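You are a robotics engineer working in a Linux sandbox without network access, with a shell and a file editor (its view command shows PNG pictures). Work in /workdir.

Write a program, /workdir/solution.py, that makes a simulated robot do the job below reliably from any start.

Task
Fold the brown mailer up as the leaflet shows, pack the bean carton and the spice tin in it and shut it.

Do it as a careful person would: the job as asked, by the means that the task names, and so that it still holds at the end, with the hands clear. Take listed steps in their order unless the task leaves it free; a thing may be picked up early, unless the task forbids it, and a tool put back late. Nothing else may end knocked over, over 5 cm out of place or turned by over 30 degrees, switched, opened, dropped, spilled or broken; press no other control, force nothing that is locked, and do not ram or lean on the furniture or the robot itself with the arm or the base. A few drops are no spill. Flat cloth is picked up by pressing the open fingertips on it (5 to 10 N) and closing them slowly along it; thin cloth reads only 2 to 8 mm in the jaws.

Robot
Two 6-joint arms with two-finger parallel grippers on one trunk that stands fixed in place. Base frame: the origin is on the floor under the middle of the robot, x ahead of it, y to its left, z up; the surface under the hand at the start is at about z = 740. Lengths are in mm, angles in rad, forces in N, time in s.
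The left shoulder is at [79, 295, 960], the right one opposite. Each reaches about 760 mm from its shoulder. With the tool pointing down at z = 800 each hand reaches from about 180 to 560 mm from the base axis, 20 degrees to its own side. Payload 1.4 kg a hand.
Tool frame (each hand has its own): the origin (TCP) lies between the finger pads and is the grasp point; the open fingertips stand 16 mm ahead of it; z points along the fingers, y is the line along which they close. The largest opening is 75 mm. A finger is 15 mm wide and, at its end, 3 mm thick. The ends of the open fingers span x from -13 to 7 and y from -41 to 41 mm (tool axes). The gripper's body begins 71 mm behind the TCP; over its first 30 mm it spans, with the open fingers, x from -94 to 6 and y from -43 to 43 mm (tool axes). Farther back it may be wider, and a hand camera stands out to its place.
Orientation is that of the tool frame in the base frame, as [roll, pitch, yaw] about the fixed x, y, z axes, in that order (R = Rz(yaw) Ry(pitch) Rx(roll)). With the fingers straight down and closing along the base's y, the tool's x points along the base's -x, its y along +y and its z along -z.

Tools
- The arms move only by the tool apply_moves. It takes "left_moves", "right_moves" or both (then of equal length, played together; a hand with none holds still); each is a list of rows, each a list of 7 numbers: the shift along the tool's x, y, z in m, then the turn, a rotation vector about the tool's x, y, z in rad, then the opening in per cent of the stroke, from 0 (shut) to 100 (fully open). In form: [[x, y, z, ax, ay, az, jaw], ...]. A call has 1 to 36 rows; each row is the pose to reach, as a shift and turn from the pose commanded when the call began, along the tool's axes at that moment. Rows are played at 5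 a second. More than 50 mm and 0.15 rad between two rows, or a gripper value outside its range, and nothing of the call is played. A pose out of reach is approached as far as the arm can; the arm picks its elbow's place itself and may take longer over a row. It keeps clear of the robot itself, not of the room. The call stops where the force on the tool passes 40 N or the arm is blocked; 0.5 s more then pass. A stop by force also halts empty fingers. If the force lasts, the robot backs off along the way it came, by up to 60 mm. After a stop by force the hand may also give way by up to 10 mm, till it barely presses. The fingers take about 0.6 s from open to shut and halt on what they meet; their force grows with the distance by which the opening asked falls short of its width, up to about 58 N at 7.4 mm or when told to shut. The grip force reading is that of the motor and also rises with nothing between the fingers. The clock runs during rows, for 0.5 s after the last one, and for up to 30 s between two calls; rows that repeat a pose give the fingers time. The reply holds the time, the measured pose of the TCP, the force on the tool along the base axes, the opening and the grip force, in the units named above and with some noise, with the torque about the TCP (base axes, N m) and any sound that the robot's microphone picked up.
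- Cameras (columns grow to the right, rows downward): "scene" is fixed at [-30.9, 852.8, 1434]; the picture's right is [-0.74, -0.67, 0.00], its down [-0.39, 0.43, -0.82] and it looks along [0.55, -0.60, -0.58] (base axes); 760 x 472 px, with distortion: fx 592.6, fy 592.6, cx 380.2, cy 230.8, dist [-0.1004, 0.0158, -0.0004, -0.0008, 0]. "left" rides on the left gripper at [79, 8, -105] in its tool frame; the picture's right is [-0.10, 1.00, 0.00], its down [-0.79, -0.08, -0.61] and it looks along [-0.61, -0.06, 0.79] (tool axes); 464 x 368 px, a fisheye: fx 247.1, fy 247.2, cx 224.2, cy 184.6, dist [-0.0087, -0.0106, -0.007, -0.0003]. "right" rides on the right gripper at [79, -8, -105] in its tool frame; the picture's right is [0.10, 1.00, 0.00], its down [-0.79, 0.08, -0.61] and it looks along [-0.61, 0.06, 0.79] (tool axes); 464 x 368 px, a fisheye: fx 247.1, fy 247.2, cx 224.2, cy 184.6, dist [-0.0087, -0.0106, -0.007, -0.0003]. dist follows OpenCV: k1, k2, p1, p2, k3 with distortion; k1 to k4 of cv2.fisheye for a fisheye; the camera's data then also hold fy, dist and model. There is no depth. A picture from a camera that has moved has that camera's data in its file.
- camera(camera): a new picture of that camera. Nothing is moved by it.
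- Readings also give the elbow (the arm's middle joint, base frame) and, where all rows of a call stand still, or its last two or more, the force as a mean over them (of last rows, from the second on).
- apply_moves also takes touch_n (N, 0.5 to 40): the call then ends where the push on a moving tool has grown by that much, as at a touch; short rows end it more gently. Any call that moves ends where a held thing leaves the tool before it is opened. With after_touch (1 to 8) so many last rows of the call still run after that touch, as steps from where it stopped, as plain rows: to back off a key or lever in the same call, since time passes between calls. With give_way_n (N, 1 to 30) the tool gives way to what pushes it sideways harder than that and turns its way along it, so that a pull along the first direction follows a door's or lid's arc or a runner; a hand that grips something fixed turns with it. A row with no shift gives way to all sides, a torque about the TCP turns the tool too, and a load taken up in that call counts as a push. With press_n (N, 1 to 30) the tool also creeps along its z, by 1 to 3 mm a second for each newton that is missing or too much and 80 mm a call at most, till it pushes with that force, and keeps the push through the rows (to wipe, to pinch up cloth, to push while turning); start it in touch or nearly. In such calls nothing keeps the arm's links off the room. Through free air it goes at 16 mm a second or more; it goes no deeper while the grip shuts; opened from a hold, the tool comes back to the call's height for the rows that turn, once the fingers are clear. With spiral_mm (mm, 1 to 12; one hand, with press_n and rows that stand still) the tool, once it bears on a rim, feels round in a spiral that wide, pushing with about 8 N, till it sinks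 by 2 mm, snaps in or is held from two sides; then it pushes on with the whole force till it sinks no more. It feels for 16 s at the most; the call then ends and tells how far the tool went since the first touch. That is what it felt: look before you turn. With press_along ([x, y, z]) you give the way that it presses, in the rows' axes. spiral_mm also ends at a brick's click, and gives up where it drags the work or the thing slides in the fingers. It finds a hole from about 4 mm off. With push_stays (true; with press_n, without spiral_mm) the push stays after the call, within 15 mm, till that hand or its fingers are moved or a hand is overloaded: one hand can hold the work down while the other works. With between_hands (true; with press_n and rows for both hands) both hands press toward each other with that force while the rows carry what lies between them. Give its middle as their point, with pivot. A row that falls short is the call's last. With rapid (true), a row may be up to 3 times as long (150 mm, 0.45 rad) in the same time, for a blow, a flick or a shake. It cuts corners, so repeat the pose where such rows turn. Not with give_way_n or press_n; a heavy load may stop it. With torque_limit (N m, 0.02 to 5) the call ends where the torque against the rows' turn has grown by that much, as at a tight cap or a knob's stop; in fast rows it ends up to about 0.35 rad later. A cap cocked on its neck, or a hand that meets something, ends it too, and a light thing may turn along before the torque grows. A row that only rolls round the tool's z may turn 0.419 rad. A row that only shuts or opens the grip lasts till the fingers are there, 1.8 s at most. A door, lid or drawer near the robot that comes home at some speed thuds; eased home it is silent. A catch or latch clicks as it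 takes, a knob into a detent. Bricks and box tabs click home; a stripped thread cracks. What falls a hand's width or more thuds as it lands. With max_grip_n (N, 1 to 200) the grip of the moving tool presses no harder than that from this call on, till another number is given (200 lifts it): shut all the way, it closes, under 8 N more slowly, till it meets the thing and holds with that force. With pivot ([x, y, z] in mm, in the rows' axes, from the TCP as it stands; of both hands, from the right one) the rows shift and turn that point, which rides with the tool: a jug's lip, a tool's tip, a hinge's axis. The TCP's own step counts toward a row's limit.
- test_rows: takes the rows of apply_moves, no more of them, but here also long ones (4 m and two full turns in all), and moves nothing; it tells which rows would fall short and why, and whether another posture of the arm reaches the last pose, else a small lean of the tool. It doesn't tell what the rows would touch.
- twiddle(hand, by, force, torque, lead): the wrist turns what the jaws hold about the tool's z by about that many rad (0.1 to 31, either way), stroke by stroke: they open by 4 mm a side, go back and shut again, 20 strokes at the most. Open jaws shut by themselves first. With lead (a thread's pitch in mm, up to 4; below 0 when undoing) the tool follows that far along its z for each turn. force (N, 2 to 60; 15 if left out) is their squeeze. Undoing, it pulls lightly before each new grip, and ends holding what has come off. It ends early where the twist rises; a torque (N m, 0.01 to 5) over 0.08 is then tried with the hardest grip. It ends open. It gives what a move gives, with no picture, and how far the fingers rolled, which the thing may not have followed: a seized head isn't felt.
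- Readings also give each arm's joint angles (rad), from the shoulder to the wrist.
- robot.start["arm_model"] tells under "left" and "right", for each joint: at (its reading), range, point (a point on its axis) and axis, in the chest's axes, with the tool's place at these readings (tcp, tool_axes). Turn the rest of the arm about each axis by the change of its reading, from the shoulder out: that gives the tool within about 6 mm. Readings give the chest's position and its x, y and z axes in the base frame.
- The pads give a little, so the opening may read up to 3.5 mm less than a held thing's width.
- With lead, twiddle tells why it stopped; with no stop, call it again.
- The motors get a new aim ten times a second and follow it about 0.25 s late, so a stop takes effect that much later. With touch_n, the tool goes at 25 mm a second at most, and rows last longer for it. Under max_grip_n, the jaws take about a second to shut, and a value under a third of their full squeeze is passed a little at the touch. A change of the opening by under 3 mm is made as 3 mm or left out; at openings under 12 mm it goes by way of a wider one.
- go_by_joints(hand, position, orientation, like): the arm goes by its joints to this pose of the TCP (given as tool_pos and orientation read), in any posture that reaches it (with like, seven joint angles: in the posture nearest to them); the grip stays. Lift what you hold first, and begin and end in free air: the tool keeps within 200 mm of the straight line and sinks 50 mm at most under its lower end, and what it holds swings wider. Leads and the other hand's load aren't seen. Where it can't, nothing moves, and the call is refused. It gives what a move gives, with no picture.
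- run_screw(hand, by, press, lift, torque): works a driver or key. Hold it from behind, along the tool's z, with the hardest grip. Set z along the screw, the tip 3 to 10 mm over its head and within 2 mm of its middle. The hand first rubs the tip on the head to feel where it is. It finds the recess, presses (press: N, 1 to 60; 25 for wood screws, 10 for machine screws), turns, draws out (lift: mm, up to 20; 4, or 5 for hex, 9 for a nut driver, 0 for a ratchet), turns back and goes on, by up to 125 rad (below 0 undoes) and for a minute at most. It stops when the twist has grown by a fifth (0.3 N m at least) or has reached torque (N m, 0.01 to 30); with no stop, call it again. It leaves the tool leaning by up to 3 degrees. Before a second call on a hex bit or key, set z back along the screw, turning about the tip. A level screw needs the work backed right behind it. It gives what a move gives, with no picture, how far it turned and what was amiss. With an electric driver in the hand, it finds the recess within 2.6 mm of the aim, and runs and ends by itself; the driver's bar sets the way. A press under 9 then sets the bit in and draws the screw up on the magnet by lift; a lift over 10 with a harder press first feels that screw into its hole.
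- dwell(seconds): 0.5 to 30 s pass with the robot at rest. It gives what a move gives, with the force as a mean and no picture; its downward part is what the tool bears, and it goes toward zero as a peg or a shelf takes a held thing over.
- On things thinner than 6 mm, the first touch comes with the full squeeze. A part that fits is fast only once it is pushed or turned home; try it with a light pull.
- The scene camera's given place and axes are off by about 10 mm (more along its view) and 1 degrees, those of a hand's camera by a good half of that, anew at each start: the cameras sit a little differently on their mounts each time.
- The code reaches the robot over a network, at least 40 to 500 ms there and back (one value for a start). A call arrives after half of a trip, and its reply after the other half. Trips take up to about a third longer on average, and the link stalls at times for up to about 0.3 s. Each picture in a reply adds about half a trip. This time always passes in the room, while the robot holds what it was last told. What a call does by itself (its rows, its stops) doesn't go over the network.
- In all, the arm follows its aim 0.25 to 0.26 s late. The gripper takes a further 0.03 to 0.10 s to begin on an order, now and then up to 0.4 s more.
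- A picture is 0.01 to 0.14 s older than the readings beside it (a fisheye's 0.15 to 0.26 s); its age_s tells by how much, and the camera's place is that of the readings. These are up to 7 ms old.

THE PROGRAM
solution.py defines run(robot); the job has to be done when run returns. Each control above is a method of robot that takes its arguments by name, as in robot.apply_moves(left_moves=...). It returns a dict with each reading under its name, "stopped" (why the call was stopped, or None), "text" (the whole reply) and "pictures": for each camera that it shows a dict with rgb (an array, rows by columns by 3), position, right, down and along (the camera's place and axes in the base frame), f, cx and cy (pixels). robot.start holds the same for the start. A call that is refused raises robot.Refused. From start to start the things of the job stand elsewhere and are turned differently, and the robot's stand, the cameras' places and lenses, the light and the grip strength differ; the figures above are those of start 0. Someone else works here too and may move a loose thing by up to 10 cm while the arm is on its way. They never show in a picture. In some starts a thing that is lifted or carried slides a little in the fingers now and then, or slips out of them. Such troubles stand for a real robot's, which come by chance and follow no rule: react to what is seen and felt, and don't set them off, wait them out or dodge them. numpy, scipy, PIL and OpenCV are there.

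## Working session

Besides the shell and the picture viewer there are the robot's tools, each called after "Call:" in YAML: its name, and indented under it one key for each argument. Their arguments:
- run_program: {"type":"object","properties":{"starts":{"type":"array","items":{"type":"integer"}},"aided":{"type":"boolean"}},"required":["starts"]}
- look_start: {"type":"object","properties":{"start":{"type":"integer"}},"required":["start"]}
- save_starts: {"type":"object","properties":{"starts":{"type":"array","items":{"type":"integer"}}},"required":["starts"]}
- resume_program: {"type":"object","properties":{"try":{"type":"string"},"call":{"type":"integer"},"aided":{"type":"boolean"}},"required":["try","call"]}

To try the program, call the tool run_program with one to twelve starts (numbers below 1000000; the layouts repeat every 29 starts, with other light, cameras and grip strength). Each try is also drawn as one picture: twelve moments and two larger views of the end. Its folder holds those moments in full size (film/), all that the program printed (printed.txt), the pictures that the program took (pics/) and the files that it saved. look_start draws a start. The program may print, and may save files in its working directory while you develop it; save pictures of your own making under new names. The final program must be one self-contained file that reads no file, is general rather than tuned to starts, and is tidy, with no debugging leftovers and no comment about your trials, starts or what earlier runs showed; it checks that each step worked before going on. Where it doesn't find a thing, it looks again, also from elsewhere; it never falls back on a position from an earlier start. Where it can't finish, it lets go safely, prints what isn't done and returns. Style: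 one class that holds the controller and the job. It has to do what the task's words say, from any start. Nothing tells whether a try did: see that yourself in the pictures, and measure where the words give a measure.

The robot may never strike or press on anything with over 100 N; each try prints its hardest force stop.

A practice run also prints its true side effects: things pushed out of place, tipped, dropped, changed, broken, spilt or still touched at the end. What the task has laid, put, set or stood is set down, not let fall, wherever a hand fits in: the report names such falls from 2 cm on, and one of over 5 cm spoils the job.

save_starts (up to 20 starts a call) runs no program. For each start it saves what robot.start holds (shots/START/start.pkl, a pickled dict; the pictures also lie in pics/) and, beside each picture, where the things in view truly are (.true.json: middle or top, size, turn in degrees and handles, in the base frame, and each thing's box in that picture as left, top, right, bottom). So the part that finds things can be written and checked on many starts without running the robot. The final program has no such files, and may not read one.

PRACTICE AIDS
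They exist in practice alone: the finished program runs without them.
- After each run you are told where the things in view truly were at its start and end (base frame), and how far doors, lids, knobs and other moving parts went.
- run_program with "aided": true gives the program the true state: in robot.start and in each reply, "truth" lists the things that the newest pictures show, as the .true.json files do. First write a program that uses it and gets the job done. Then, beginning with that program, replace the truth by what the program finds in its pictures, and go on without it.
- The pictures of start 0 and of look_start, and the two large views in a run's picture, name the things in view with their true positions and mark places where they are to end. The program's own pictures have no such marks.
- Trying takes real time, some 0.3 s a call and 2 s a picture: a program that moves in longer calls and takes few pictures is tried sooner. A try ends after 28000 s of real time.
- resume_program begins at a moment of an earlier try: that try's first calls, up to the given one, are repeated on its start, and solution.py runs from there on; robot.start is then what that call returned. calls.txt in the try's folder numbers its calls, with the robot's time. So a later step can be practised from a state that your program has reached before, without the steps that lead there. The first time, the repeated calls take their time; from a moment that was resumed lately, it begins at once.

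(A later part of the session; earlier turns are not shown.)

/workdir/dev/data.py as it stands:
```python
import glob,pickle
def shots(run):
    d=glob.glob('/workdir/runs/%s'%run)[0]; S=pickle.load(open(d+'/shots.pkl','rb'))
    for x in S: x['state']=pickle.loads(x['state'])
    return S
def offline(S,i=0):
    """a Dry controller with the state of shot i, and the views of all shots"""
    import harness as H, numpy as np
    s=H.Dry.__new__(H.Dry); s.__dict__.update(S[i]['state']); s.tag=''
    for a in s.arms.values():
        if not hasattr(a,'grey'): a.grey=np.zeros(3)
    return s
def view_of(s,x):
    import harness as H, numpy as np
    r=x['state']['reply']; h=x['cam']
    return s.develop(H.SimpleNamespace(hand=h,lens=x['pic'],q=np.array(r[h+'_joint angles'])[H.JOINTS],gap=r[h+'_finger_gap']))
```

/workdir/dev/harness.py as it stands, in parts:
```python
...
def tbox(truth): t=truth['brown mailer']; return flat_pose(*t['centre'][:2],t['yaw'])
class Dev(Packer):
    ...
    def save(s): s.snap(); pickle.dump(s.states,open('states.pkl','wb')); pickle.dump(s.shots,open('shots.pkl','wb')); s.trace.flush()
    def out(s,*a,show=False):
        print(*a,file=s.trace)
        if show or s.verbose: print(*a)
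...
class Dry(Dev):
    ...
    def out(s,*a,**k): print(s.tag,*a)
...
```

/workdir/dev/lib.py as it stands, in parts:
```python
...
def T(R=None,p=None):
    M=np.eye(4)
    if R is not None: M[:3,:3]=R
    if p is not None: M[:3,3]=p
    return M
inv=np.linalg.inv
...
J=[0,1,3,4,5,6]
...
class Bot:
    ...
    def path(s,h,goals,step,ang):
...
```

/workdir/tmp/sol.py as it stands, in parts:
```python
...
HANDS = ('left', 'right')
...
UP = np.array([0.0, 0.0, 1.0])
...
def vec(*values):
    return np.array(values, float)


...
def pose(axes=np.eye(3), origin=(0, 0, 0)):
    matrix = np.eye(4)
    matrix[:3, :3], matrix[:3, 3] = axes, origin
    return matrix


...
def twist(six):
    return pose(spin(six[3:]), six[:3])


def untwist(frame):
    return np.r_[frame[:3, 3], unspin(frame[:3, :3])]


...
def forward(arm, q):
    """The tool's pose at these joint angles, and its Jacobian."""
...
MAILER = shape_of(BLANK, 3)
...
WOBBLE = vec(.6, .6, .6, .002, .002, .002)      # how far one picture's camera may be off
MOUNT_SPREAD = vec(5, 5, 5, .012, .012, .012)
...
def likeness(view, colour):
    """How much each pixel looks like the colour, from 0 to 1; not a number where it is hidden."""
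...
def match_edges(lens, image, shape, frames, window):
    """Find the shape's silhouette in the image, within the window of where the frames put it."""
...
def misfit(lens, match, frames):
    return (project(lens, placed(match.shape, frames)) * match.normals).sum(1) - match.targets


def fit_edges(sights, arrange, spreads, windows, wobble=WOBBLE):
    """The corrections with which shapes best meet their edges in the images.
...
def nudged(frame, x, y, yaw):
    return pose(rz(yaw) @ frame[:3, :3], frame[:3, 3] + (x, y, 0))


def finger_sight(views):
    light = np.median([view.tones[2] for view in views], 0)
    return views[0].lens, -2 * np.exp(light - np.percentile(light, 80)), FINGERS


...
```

```bash
cd /workdir/tmp && cat > v5.py <<'E'
import sys,time; sys.path.insert(0,'/workdir/dev')
from harness import *
from data import *
np.set_printoptions(precision=1,formatter={'float':lambda x:'%5.1f'%x})
tr=float(sys.argv[1]); out=[]
for st in map(int,sys.argv[2:]):
    S=shots('105_start%d'%st); s=offline(S); M=tbox(S[-1]['truth']); nominal={h:s.arms[h].mount for h in HANDS}
    s.arms,s.box=pickle.load(open('cal%d.pkl'%st,'rb')); V=[view_of(s,x) for x in S]
    # per-view poses
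    Cs=[]
    for v in V:
        C=inv(v.camera)@s.box@pose(origin=1.5*UP); ch,ag=fit_edges([(v.lens,likeness(v,'brown'),MAILER)],lambda c:[[twist(c)@C]],vec(20,20,20,.05,.05,.05),(10,6,3,3)); C=twist(ch)@C
        m=match_edges(v.lens,likeness(v,'brown'),MAILER,[C],3); e=misfit(v.lens,m,[C]); J=np.array([misfit(v.lens,m,[twist(d*1e-4)@C])-e for d in np.eye(6)]).T*1e4
        cov=inv(J.T@J/1.6**2+np.diag(1/vec(50,50,50,.1,.1,.1)**2))+np.diag(WOBBLE**2); Cs.append((C,np.linalg.cholesky(inv(cov)).T))
    F={}
    for h in HANDS:
        sg=finger_sight([v for v in V if v.hand==h]); C=inv(s.arms[h].mount); ch,ag=fit_edges([sg],lambda c:[[twist(c)@C]],vec(10,10,10,.03,.03,.03),(7,3,3)); C=twist(ch)@C
        m=match_edges(*sg,[C],3); e=misfit(sg[0],m,[C]); J=np.array([misfit(sg[0],m,[twist(d*1e-4)@C])-e for d in np.eye(6)]).T*1e4
        cov=inv(J.T@J/1.**2+np.diag(1/vec(50,50,50,.1,.1,.1)**2))+np.diag(WOBBLE**2/4); F[h]=(C,np.linalg.cholesky(inv(cov)).T)
    from scipy.optimize import least_squares
    sp=np.r_[.4,.4,.4,np.tile(np.r_[np.radians([5]*6),MOUNT_SPREAD*1.4,tr,tr,tr],2)]
    def res(p):
        c=p*sp; B=nudged(M,*c[:3])@pose(origin=1.5*UP); o=[p]
        for h,d in zip(HANDS,c[3:].reshape(2,15)):
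            mt=twist(d[6:12])@nominal[h]; o.append(F[h][1]@untwist(inv(mt)@inv(F[h][0])))
            for v,(C,L) in zip(V,Cs):
                if v.hand==h: o.append(L@untwist(inv(pose(origin=d[12:])@forward(s.arms[h],v.q+d[:6])[0]@mt)@B@inv(C)))
        return np.concatenate(o)
    r=least_squares(res,np.zeros(len(sp)),loss='soft_l1',f_scale=2); c=r.x*sp
    for h,d in zip(HANDS,c[3:].reshape(2,15)):
        print('%2d'%st,h[0],'cost %3.0f'%r.cost,np.degrees(d[:6]),d[6:12]*[1,1,1,57.3,57.3,57.3],d[12:]); out.append(d)
    pickle.dump((V,Cs,F,M,nominal),open('obs%d.pkl'%st,'wb'))
np.save('bias%d.npy'%tr,out)
E
python3 v5.py 0.3 1 4 34 7 42 15 17 21 24 26 27 16 > o1.txt & python3 v5.py 20 1 17 24 27 21 > o2.txt; wait; cat o1.txt; echo; cat o2.txt
```

```text
 1 l cost 187 [  0.3  -0.3   0.8  -1.4   1.2   1.3] [ -1.1   3.1  -2.1   0.3  -0.4   0.1] [ -0.2   0.3  -0.1]
 1 r cost 187 [ -1.0   2.0  -1.8   5.1   0.2   1.4] [ -8.4  -0.9   0.8   0.8  -0.3   0.1] [ 12.1   0.2  -0.0]
 4 l cost 123 [  0.2  -0.7   1.6  -2.4  -0.9   1.7] [ -4.0   3.5   8.4   0.1   0.1   0.2] [ -0.3   0.3  -0.0]
 4 r cost 123 [  0.0   0.6  -0.2  -0.1   0.8  -3.4] [  0.9  -1.1   0.2  -0.3   0.0  -0.3] [  0.1   0.1   0.0]
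34 l cost 109 [ -0.3  -0.2   0.7  -1.9  -0.8   1.9] [  9.5   3.6  -1.9   0.8  -0.4   0.2] [ -0.2   0.1  -0.0]
34 r cost 109 [  0.7  -0.4   0.8  -2.4   1.9   0.4] [  4.0  -5.2  -8.0  -0.6  -0.3  -0.0] [ -0.3  -0.0   0.0]
 7 l cost 134 [ -1.0   0.4   0.6   0.6  -1.4  -3.0] [ -1.0   0.9  -4.2  -0.2  -0.1  -0.1] [  0.2  -0.1  -0.1]
 7 r cost 134 [ -0.5   0.9  -1.1   0.4  -1.4   1.7] [  6.5   2.1 -14.2  -0.2  -0.6   0.4] [ -0.3  -0.3   0.1]
42 l cost  95 [ -0.4   0.8  -0.5  -0.1  -0.6  -1.0] [ -1.0   0.1  -3.2  -0.3  -1.0   0.1] [  0.0   0.0   0.0]
42 r cost  95 [ -0.8  -0.3   1.2  -0.9  -1.3  -2.9] [ -0.7  -2.3  -5.1  -0.3  -0.1  -0.1] [  0.3   0.1  -0.1]
15 l cost 106 [  0.2  -0.2   0.5  -1.5  -0.3   2.9] [  0.9  -0.0  -7.4   0.0  -1.1   0.1] [ -0.3   0.6   0.0]
15 r cost 106 [ -1.6  -0.5   1.4  -1.1  -2.3   2.1] [ -0.7   7.2  -2.9  -0.2  -0.6  -0.7] [ -0.0  -0.1  -0.0]
17 l cost 305 [  0.4  -0.8   1.6  -2.1   0.0  -1.9] [  8.6  -2.4  -9.6  -0.1  -0.3   0.2] [ -0.2   0.2  -0.0]
17 r cost 305 [ -0.5   2.6  -2.2   6.2   0.4  -0.3] [  9.9   3.9 -12.8   0.1   0.6   0.5] [ 12.1   0.1  -0.1]
21 l cost 139 [  1.7   0.3  -0.1  -2.3   0.9   2.6] [  2.0   1.9  -3.0   0.1  -0.2   0.2] [ -0.1   0.2   0.1]
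21 r cost 139 [ -1.5   0.9  -0.4   2.3   1.2   3.8] [  2.6  -4.2  -1.1  -0.4   0.3   0.0] [  1.0   0.3  -0.0]
24 l cost 241 [ -2.1   2.5  -2.5   3.7  -0.2  -0.9] [  0.6   4.2   4.4   0.5  -0.2   0.3] [  0.9  -0.2   0.0]
24 r cost 241 [  1.5  -1.0   2.2  -4.5   0.8   3.5] [  3.2  -0.4  -2.0  -0.5  -1.0   0.5] [ -0.4  -0.3  -0.1]
26 l cost  99 [  0.4  -0.6   1.2  -2.6   1.0   3.5] [  5.9   4.8  -2.9  -0.1  -0.7   0.2] [ -0.3   0.4   0.0]
26 r cost  99 [ -0.8   0.1   0.2  -0.7  -0.9   1.8] [  7.5  -0.9  -1.6  -0.7  -0.3  -0.1] [ -0.1  -0.1  -0.0]
27 l cost 189 [  1.7  -0.3   0.4  -3.5   0.8   3.4] [ -8.2  -3.0   2.7   0.1  -0.9   0.5] [ -0.3   0.2  -0.0]
27 r cost 189 [ -2.0   1.1  -0.5   2.0   0.5  -2.7] [ -1.2   4.4   0.1  -0.7   0.2  -0.4] [  1.2   0.3  -0.1]
16 l cost 105 [ -0.7   0.6   0.0  -0.4  -0.9   0.8] [ -6.3  -4.1   4.1   0.2  -0.1   0.0] [ -0.1   0.2   0.1]
16 r cost 105 [ -0.2  -0.0   0.8  -0.7  -0.1  -0.3] [  1.6   6.9   8.4   0.1   0.1  -0.1] [  0.1  -0.1  -0.0]

 1 l cost  63 [  0.1  -0.2  -0.4  -0.5   1.2   1.4] [ -1.2   3.2  -2.2   0.2  -0.3   0.1] [ -2.6   2.3  -4.6]
 1 r cost  63 [ -0.1   0.7  -0.7   5.5   0.2   2.1] [ -8.6  -1.3   0.7   0.6  -0.6  -0.0] [ 22.1  -0.9  -3.9]
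17 l cost 147 [ -0.4  -0.1   0.3  -1.7  -0.0  -1.9] [  8.7  -2.4  -9.7  -0.2  -0.1   0.1] [ -9.0  -2.5  -1.1]
17 r cost 147 [  1.1  -0.3  -0.2   7.6   0.2   0.7] [  9.9   3.8 -13.0  -0.1   0.1   0.2] [ 30.3  -4.6 -10.0]
24 l cost 136 [  0.1   1.6  -0.7   3.2  -0.1  -0.4] [  0.3   4.4   4.4   0.6  -0.4   0.4] [ 13.4   1.7   1.4]
24 r cost 136 [  0.1  -0.9  -0.5  -2.3   0.7   3.7] [  3.3  -0.3  -2.1  -0.4  -0.7   0.7] [-14.8  -1.8 -11.0]
27 l cost  90 [ -0.4   0.6  -0.6  -3.5   0.7   3.1] [ -8.1  -3.0   2.6  -0.0  -0.6   0.5] [-20.0  -2.2   2.0]
27 r cost  90 [  0.2  -0.3   0.6   2.7   0.5  -2.3] [ -1.3   4.1  -0.2  -0.8  -0.1  -0.6] [ 13.4  -1.0  -4.7]
21 l cost  79 [  0.1   1.0  -0.0  -3.1   0.9   2.4] [  2.1   1.9  -3.0   0.1  -0.1   0.2] [-11.5  -1.3   5.8]
21 r cost  79 [  0.2   0.0   1.1   2.1   1.2   4.1] [  2.5  -4.4  -1.2  -0.5   0.1  -0.1] [ 13.3  -0.1  -0.3]
```

```bash
cd /workdir/tmp && cat > v6.py <<'E'
import sys,time; sys.path.insert(0,'/workdir/dev')
from harness import *
from data import *
from scipy.optimize import least_squares
np.set_printoptions(precision=1,formatter={'float':lambda x:'%5.1f'%x})
out=[];R=[]
for st in (1,4,34,7,42,15,17,21,24,26,27,16):
    V,Cs,F,M,nominal=pickle.load(open('obs%d.pkl'%st,'rb')); arms,_=pickle.load(open('cal%d.pkl'%st,'rb'))
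    sp=np.r_[.4,.4,.4,np.tile(np.r_[np.radians([1,1,1,4,2,3]),MOUNT_SPREAD*1.2,20,20,20],2)]
    def res(p,show=0):
        c=p*sp; B=nudged(M,*c[:3])@pose(origin=1.5*UP); o=[p]
        for h,d in zip(HANDS,c[3:].reshape(2,15)):
            mt=twist(d[6:12])@nominal[h]; o.append(F[h][1]@untwist(inv(mt)@inv(F[h][0])))
            for v,(C,L) in zip(V,Cs):
                if v.hand==h:
                    cam=pose(origin=d[12:])@forward(arms[h],v.q+d[:6])[0]@mt; o.append(L@untwist(inv(cam)@B@inv(C)))
                    if show: R.append(o[-1])
        return np.concatenate(o)
    r=least_squares(res,np.zeros(len(sp)),loss='soft_l1',f_scale=2); c=r.x*sp; res(r.x,1)
    for h,d in zip(HANDS,c[3:].reshape(2,15)):
        q=[v.q for v in V if v.hand==h][0]; e=forward(arms[h],q+d[:6])[0][:3,3]+d[12:]-forward(arms[h],q)[0][:3,3]
        print('%2d'%st,h[0],'cost %3.0f'%r.cost,np.degrees(d[:6]),d[12:],'home',e); out.append(np.r_[np.degrees(d[:6]),d[6:9],np.degrees(d[9:12]),d[12:],e])
out=np.array(out); print(out.mean(0)); print(out.std(0))
R=np.array(R).reshape(12,18,6); print(np.c_[R.mean(0),R.std(0)])
X=np.c_[out[:,:6],np.ones(24)]; co=np.linalg.lstsq(X,out[:,12:15],rcond=None)[0]; print(co.T,(out[:,12:15]-X@co).std(0))
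print(-forward(arms['left'],V[0].q)[1][:3]*np.pi/180)
E
python3 v6.py
```

```text
 1 l cost  64 [  0.1  -0.2  -0.3  -0.5   1.1   1.3] [ -2.8   2.1  -4.3] home [  0.5   4.4  -2.7]
 1 r cost  64 [ -0.1   0.7  -0.5   5.3   0.2   2.1] [ 22.3  -1.0  -3.5] home [  2.6   1.8   0.6]
 4 l cost 110 [ -0.2  -0.1   0.2  -1.8  -1.1   1.4] [ -6.6   1.9  -1.5] home [ -0.0  -0.5  -3.5]
 4 r cost 110 [  0.3   0.5   0.1  -0.4   0.9  -3.4] [  2.1   0.6   1.2] home [  3.2  -3.2  -1.6]
34 l cost  84 [ -0.5   0.0  -0.2  -1.4  -0.8   1.8] [ -7.9   0.3  -2.2] home [ -1.3  -0.4  -2.7]
34 r cost  84 [  0.6   0.1   0.8  -2.9   1.9   0.2] [ -7.2   0.2   2.9] home [  1.2  -3.2  -2.3]
 7 l cost 114 [ -0.4  -0.7  -0.4   2.6  -1.5  -2.6] [  5.8   1.5 -12.1] home [ -3.5  -0.1  -6.0]
 7 r cost 114 [ -0.6   1.3  -0.7  -0.5  -1.4   1.7] [ -2.8  -1.2   4.4] home [  3.0   1.0   1.5]
42 l cost  89 [ -0.3   0.8  -0.1  -0.4  -0.6  -0.9] [  1.9   0.8   1.8] home [  4.4   1.4  -1.6]
42 r cost  89 [ -0.6  -0.7   1.0  -0.2  -1.3  -2.7] [  3.6  -0.1  -3.9] home [ -0.1  -0.7  -4.8]
15 l cost  84 [ -0.3   0.7  -0.9  -1.3  -0.4   2.9] [ -9.8   1.6   0.1] home [ -0.3   0.4  -0.5]
15 r cost  84 [ -0.7  -0.5   0.8  -0.6  -2.4   2.1] [  1.1  -5.4  -2.8] home [  0.2   0.1  -4.2]
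17 l cost 149 [ -0.2  -0.1   0.2  -1.6  -0.0  -1.9] [ -7.7  -1.3  -1.4] home [ -1.8   1.6  -2.9]
17 r cost 149 [  0.9  -0.3  -0.2   7.5   0.2   0.7] [ 29.8  -3.4  -9.7] home [ -0.1   3.0   0.1]
21 l cost  81 [  0.1   0.9  -0.0  -3.1   0.9   2.4] [-11.2  -1.2   5.3] home [  1.8   0.4  -0.6]
21 r cost  81 [  0.2   0.0   0.9   2.2   1.2   4.1] [ 13.2  -0.2  -1.0] home [  0.0   1.4  -2.1]
24 l cost 139 [  0.1   1.5  -0.5   3.1  -0.1  -0.4] [ 13.6   1.7   1.7] home [  3.7   0.3   0.1]
24 r cost 139 [  0.0  -0.8  -0.4  -2.4   0.7   3.7] [-15.0  -1.7 -10.3] home [ -3.4  -1.9  -6.9]
26 l cost  83 [  0.3   0.2   0.2  -2.6   0.9   3.4] [ -5.8   2.9   1.2] home [  4.4   2.5  -1.9]
26 r cost  83 [ -0.7   0.1  -0.3  -0.3  -0.9   1.7] [ -2.0  -1.1  -2.4] home [  0.4  -0.6  -2.1]
27 l cost  92 [ -0.3   0.5  -0.4  -3.6   0.7   3.1] [-19.2  -1.7   2.0] home [ -2.4   1.3  -1.1]
27 r cost  92 [  0.1  -0.3   0.5   2.8   0.5  -2.3] [ 13.1  -0.6  -4.9] home [ -0.5  -1.9  -3.1]
16 l cost 102 [ -0.6   0.8   0.2  -0.8  -0.9   0.8] [ -0.5   1.1   2.7] home [  2.1   0.9  -2.1]
16 r cost 102 [  0.0  -0.2   0.3  -0.1  -0.1  -0.1] [  1.3  -1.8  -3.5] home [  0.5  -1.3  -3.7]
[ -0.1   0.2   0.0  -0.0  -0.1   0.8   1.3   0.9  -2.2  -0.1  -0.3   0.0   0.4  -0.2  -1.7   0.6   0.3  -2.3]
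[  0.4   0.6   0.5   2.6   1.0   2.1   5.0   3.4   5.5   0.4   0.3   0.3  11.3   1.8   4.4   2.2   1.8   2.0]
[[  0.8   0.7  -1.9  -0.7  -0.0  -0.7   1.0   0.8   0.8   0.8   0.8   0.8]
 [  0.1   0.2  -2.3   0.3   0.6  -0.6   0.7   0.6   0.8   0.8   0.6   1.0]
 [ -0.8  -0.3  -3.3   0.0  -0.3   1.1   0.6   0.5   1.6   0.7   0.7   1.1]
 [  0.3   1.4   0.9  -0.8   1.3   1.7   0.4   0.6   1.1   0.9   0.9   0.8]
 [ -0.6   0.4   0.2   0.9   0.6   0.4   0.8   0.5   0.3   0.9   0.8   0.6]
 [  1.9  -1.4   1.3   0.2   1.6   2.3   1.0   1.7   1.0   0.7   0.8   0.8]
 [ -0.4   2.7   0.4  -0.8   0.3  -0.5   0.7   1.2   0.8   0.6   1.3   0.7]
 [ -0.4  -0.5   1.1   0.8   1.0   1.1   0.6   0.6   0.7   0.7   0.7   1.0]
 [ -0.6  -0.4  -1.4   0.0  -0.1  -0.3   0.8   0.4   1.0   0.3   0.5   0.7]
 [  1.8   1.4  -1.1  -1.6   0.3   1.0   1.0   0.7   1.3   0.8   1.3   1.4]
 [  0.0   0.2  -2.2  -0.4  -1.1   0.9   0.8   0.6   1.1   0.7   0.8   1.1]
 [  1.1  -0.3  -3.0  -0.0   1.2  -0.5   0.8   0.6   1.8   0.8   0.6   0.6]
 [ -0.3   1.6   0.4  -1.0  -1.3  -1.2   0.6   0.8   0.6   0.9   0.5   0.8]
 [  0.7   0.0  -0.3   0.7  -0.4  -0.9   0.8   0.8   1.1   1.1   1.6   0.7]
 [ -2.0  -0.8   0.4   0.1  -1.6  -2.7   1.2   0.9   0.7   0.8   1.1   1.4]
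 [ -1.7   0.9   1.7  -0.7  -0.9   0.7   3.1   3.0   1.0   0.9   1.4   1.5]
 [  0.3  -0.4   0.8   0.9  -1.0  -1.5   1.0   0.9   0.8   0.8   1.8   0.9]
 [  0.5  -0.3  -1.1   0.4  -0.1   1.0   1.3   0.7   1.2   0.8   1.4   0.9]]
[[  1.5   3.0   6.0   4.1  -0.4  -0.0   0.1]
 [ -0.5   0.5  -0.7  -0.1   0.6  -0.3  -0.1]
 [  0.2   6.9   3.9  -0.7  -0.1   0.1  -3.0]] [  1.3   1.6   0.8]
[[ -0.5  -0.3   4.3   4.2   0.3  -0.0]
 [  4.5  -0.0   0.4   0.4  -2.9   0.8]
 [ -0.0   4.2   3.6  -0.8  -0.0  -0.0]]
```

```bash
cd /workdir/tmp && cat > v7.py <<'E'
import sys,time; sys.path.insert(0,'/workdir/dev')
from harness import *
from data import *
from scipy.optimize import least_squares
np.set_printoptions(precision=1,formatter={'float':lambda x:'%5.1f'%x})
mode=sys.argv[1]; out=[];R=[]; costs=[]
for st in (1,4,34,7,42,15,17,21,24,26,27,16):
    V,Cs,F,M,nominal=pickle.load(open('obs%d.pkl'%st,'rb')); arms,_=pickle.load(open('cal%d.pkl'%st,'rb'))
    sp=np.r_[.4,.4,.4,np.tile(np.r_[np.radians([1,1,1,4,2,3]),MOUNT_SPREAD*1.2,20,20,20,np.radians([1.5]*6)],2)]
    ft=[]; last={}
    for v in V:
        G,J=forward(arms[v.hand],v.q); r=G[:3,:3]@vec(-35,0,-120); Jz=J[2]+np.cross(J[3:].T,r)[:,2]
        ft.append(-Jz/vec(300,300,300,100,100,40) if mode=='grav' else np.sign(v.q-last.get(v.hand,v.q))/3 if mode=='lash' else (v.q-V[3].q)/2 if mode=='scale' else np.zeros(6)); last[v.hand]=v.q
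    def res(p,show=0):
        c=p*sp; B=nudged(M,*c[:3])@pose(origin=1.5*UP); o=[p]
        for h,d in zip(HANDS,c[3:].reshape(2,21)):
            mt=twist(d[6:12])@nominal[h]; o.append(F[h][1]@untwist(inv(mt)@inv(F[h][0])))
            for v,(C,L),f in zip(V,Cs,ft):
                if v.hand==h:
                    base=pose(origin=d[12:15]) if mode!='tilt' else twist(np.r_[d[12:15],d[15:18]])
                    cam=base@forward(arms[h],v.q+d[:6]+d[15:]*f)[0]@mt; o.append(L@untwist(inv(cam)@B@inv(C)))
                    if show: R.append(o[-1])
        return np.concatenate(o)
    r=least_squares(res,np.zeros(len(sp)),loss='soft_l1',f_scale=2,max_nfev=12); c=r.x*sp; res(r.x,1); costs.append(round(r.cost))
    for h,d in zip(HANDS,c[3:].reshape(2,21)): out.append(np.r_[np.degrees(d[:6]),d[12:15],np.degrees(d[15:])])
out=np.array(out); print(mode,costs); print(out.mean(0)); print(out.std(0))
E
(python3 v7.py grav; python3 v7.py scale) > o1.txt & (python3 v7.py lash; python3 v7.py tilt) > o2.txt; wait; cat o1.txt o2.txt
```

```text
grav [48, 95, 72, 102, 78, 69, 142, 65, 116, 68, 74, 88]
[ -0.1  -0.4   0.8   0.1  -0.1   0.8   0.4  -0.2  -1.7   0.0   0.4  -1.0   1.0   0.4  -0.0]
[  0.4   0.7   0.5   2.6   1.0   2.1  11.6   2.0   4.0   0.0   0.3   0.9   0.3   0.5   0.1]
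scale [50, 96, 62, 100, 67, 60, 120, 54, 112, 67, 64, 78]
[ -0.0  -0.3  -0.6   0.8  -0.0   0.9   1.5  -0.2  -7.0   0.3   1.2   0.2  -2.1  -0.2  -0.0]
[  0.4   0.7   0.8   2.7   1.0   2.1  11.9   1.9   3.9   0.3   0.5   0.4   0.4   0.6   0.2]
lash [58, 93, 77, 103, 76, 71, 141, 67, 126, 72, 76, 92]
[ -0.1   0.2  -0.2   0.1  -0.1   0.8   0.4  -0.2  -2.2   0.3  -0.3  -0.2  -0.2   0.1  -0.1]
[  0.4   0.6   0.5   2.5   1.0   2.1  11.0   2.0   4.0   0.2   0.1   0.2   0.1   0.2   0.2]
tilt [56, 72, 60, 82, 66, 59, 114, 59, 69, 66, 64, 76]
[ -0.1   0.6  -0.1   0.1  -0.3   0.7  11.5   0.3  -4.5   0.1  -0.7   0.1   0.0   0.0   0.0]
[  0.2   0.4   0.5   2.6   1.1   2.1  10.2   5.7   3.5   0.4   0.3   0.4   0.0   0.0   0.0]
```

```bash
cd /workdir/tmp && cat > v8.py <<'E'
import sys,time; sys.path.insert(0,'/workdir/dev')
from harness import *
from data import *
np.set_printoptions(precision=2,formatter={'float':lambda x:'%5.2f'%x})
allp=[];alle=[];out=[]
for st in (1,4,34,7,42,15,17,21,24,26,27,16):
    V,Cs,F,M,nominal=pickle.load(open('obs%d.pkl'%st,'rb'))
    for h in HANDS:
        Js=[];Gs=[];es=[];Ps=[]
        for v,(C,L) in zip(V,Cs):
            if v.hand!=h: continue
            m=match_edges(v.lens,likeness(v,'brown'),MAILER,[C],3); e=misfit(v.lens,m,[C])
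            if len(e)<60: continue
            Js.append(np.array([misfit(v.lens,m,[twist(d*1e-4)@C])-e for d in np.eye(6)]).T*1e4); l=v.lens
            Gs.append(np.c_[misfit({**l,'f':l['f']*1.01,'fy':l['fy']*1.01},m,[C])-e,m.normals,misfit({**l,'dist':l['dist']+[.01,0,0,0]},m,[C])-e,np.ones(len(e))]); es.append(e); Ps.append(np.c_[m.shape.points,np.full(len(e),norm(C[:3,3]))])
        A=np.c_[np.concatenate(Gs),block_diag(*Js)]; e=np.concatenate(es); w=np.ones(len(e))
        for i in range(5): x=-np.linalg.solve((A.T*w)@A+1e-6*np.eye(A.shape[1]),(A.T*w)@e); r=e+A@x; w=1/(1+(r/.5)**2)
        print(st,h[0],'f%% cx cy k1 bias',x[:5],'mad %.2f -> %.2f'%(np.median(abs(e)),np.median(abs(r))),len(e)); allp.append(np.concatenate(Ps)); alle.append(r); out.append(x[:5])
print(np.mean(out,0),np.std(out,0))
P=np.concatenate(allp); e=np.concatenate(alle); key=np.round(np.c_[np.abs(P[:,0]),P[:,1]]).astype(int)
im=np.full((470*3,270*3,3),255,np.uint8)
for k in np.unique(key,axis=0):
    m=(key==k).all(1)
    if m.sum()>20:
        v=np.median(e[m]); cv2.circle(im,(int(k[0]*3+10),int((325-k[1])*3)),5,(0,0,255) if v>.25 else (255,0,0) if v<-.25 else (0,200,0),-1)
        if abs(v)>.35: cv2.putText(im,'%.1f'%v,(int(k[0]*3+18),int((325-k[1])*3)),0,.4,(0,0,0))
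cv2.imwrite('m.png',cv2.resize(im,None,fx=.7,fy=.7,interpolation=cv2.INTER_AREA))
E
python3 v8.py
```

```text
1 l f%% cx cy k1 bias [-1.10  2.60 -1.35  0.09 -0.05] mad 0.17 -> 0.15 1903
1 r f%% cx cy k1 bias [-2.20  0.97  3.22  1.28  0.06] mad 0.16 -> 0.13 1866
4 l f%% cx cy k1 bias [ 0.57 -0.12 -0.52 -0.09  0.03] mad 0.13 -> 0.13 1594
4 r f%% cx cy k1 bias [-0.61 -2.07 -1.27  0.11  0.28] mad 0.17 -> 0.17 2080
34 l f%% cx cy k1 bias [ 0.61 -3.75  1.90 -0.48 -0.20] mad 0.14 -> 0.12 1778
34 r f%% cx cy k1 bias [ 0.66 -1.45  1.70 -0.45  0.27] mad 0.17 -> 0.16 2166
7 l f%% cx cy k1 bias [-0.29  1.24 -1.36 -0.06  0.04] mad 0.18 -> 0.17 1832
7 r f%% cx cy k1 bias [-1.36  1.60  1.37  0.42  0.05] mad 0.19 -> 0.18 2149
42 l f%% cx cy k1 bias [-1.94  1.12 -0.43  0.45  0.01] mad 0.15 -> 0.13 1583
42 r f%% cx cy k1 bias [-0.37  1.94  0.39 -0.04  0.14] mad 0.16 -> 0.15 2028
15 l f%% cx cy k1 bias [ 0.26  0.13  1.05 -0.37 -0.11] mad 0.12 -> 0.11 1859
15 r f%% cx cy k1 bias [ 1.61  1.90  1.62 -0.76  0.15] mad 0.16 -> 0.14 2238
17 l f%% cx cy k1 bias [ 1.40  0.30  2.13 -0.50 -0.47] mad 0.16 -> 0.13 1951
17 r f%% cx cy k1 bias [ 1.31 -1.60  2.15 -0.50 -0.12] mad 0.15 -> 0.14 2154
21 l f%% cx cy k1 bias [-0.53  0.11  0.90 -0.42  0.24] mad 0.16 -> 0.14 1598
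21 r f%% cx cy k1 bias [ 0.79  1.56 -2.59 -0.94  0.08] mad 0.22 -> 0.20 2064
24 l f%% cx cy k1 bias [-1.06  1.29 -1.28  0.19  0.11] mad 0.16 -> 0.15 2086
24 r f%% cx cy k1 bias [-0.39  0.44 -3.49 -0.23 -0.24] mad 0.18 -> 0.17 2270
26 l f%% cx cy k1 bias [-1.74  1.41 -1.13  0.82 -0.07] mad 0.14 -> 0.12 1712
26 r f%% cx cy k1 bias [-1.04  0.41  1.96  0.31  0.12] mad 0.18 -> 0.16 2324
27 l f%% cx cy k1 bias [ 0.41 -0.73  1.45 -0.34 -0.26] mad 0.15 -> 0.12 1934
27 r f%% cx cy k1 bias [ 1.49 -0.85  2.07 -0.80 -0.10] mad 0.18 -> 0.14 2082
16 l f%% cx cy k1 bias [-1.20  2.12  2.35  0.65  0.25] mad 0.14 -> 0.12 1590
16 r f%% cx cy k1 bias [ 0.20 -0.03 -0.92 -0.22  0.06] mad 0.16 -> 0.15 2113
[-0.19  0.36  0.41 -0.08  0.01] [ 1.10  1.48  1.74  0.53  0.18]
```

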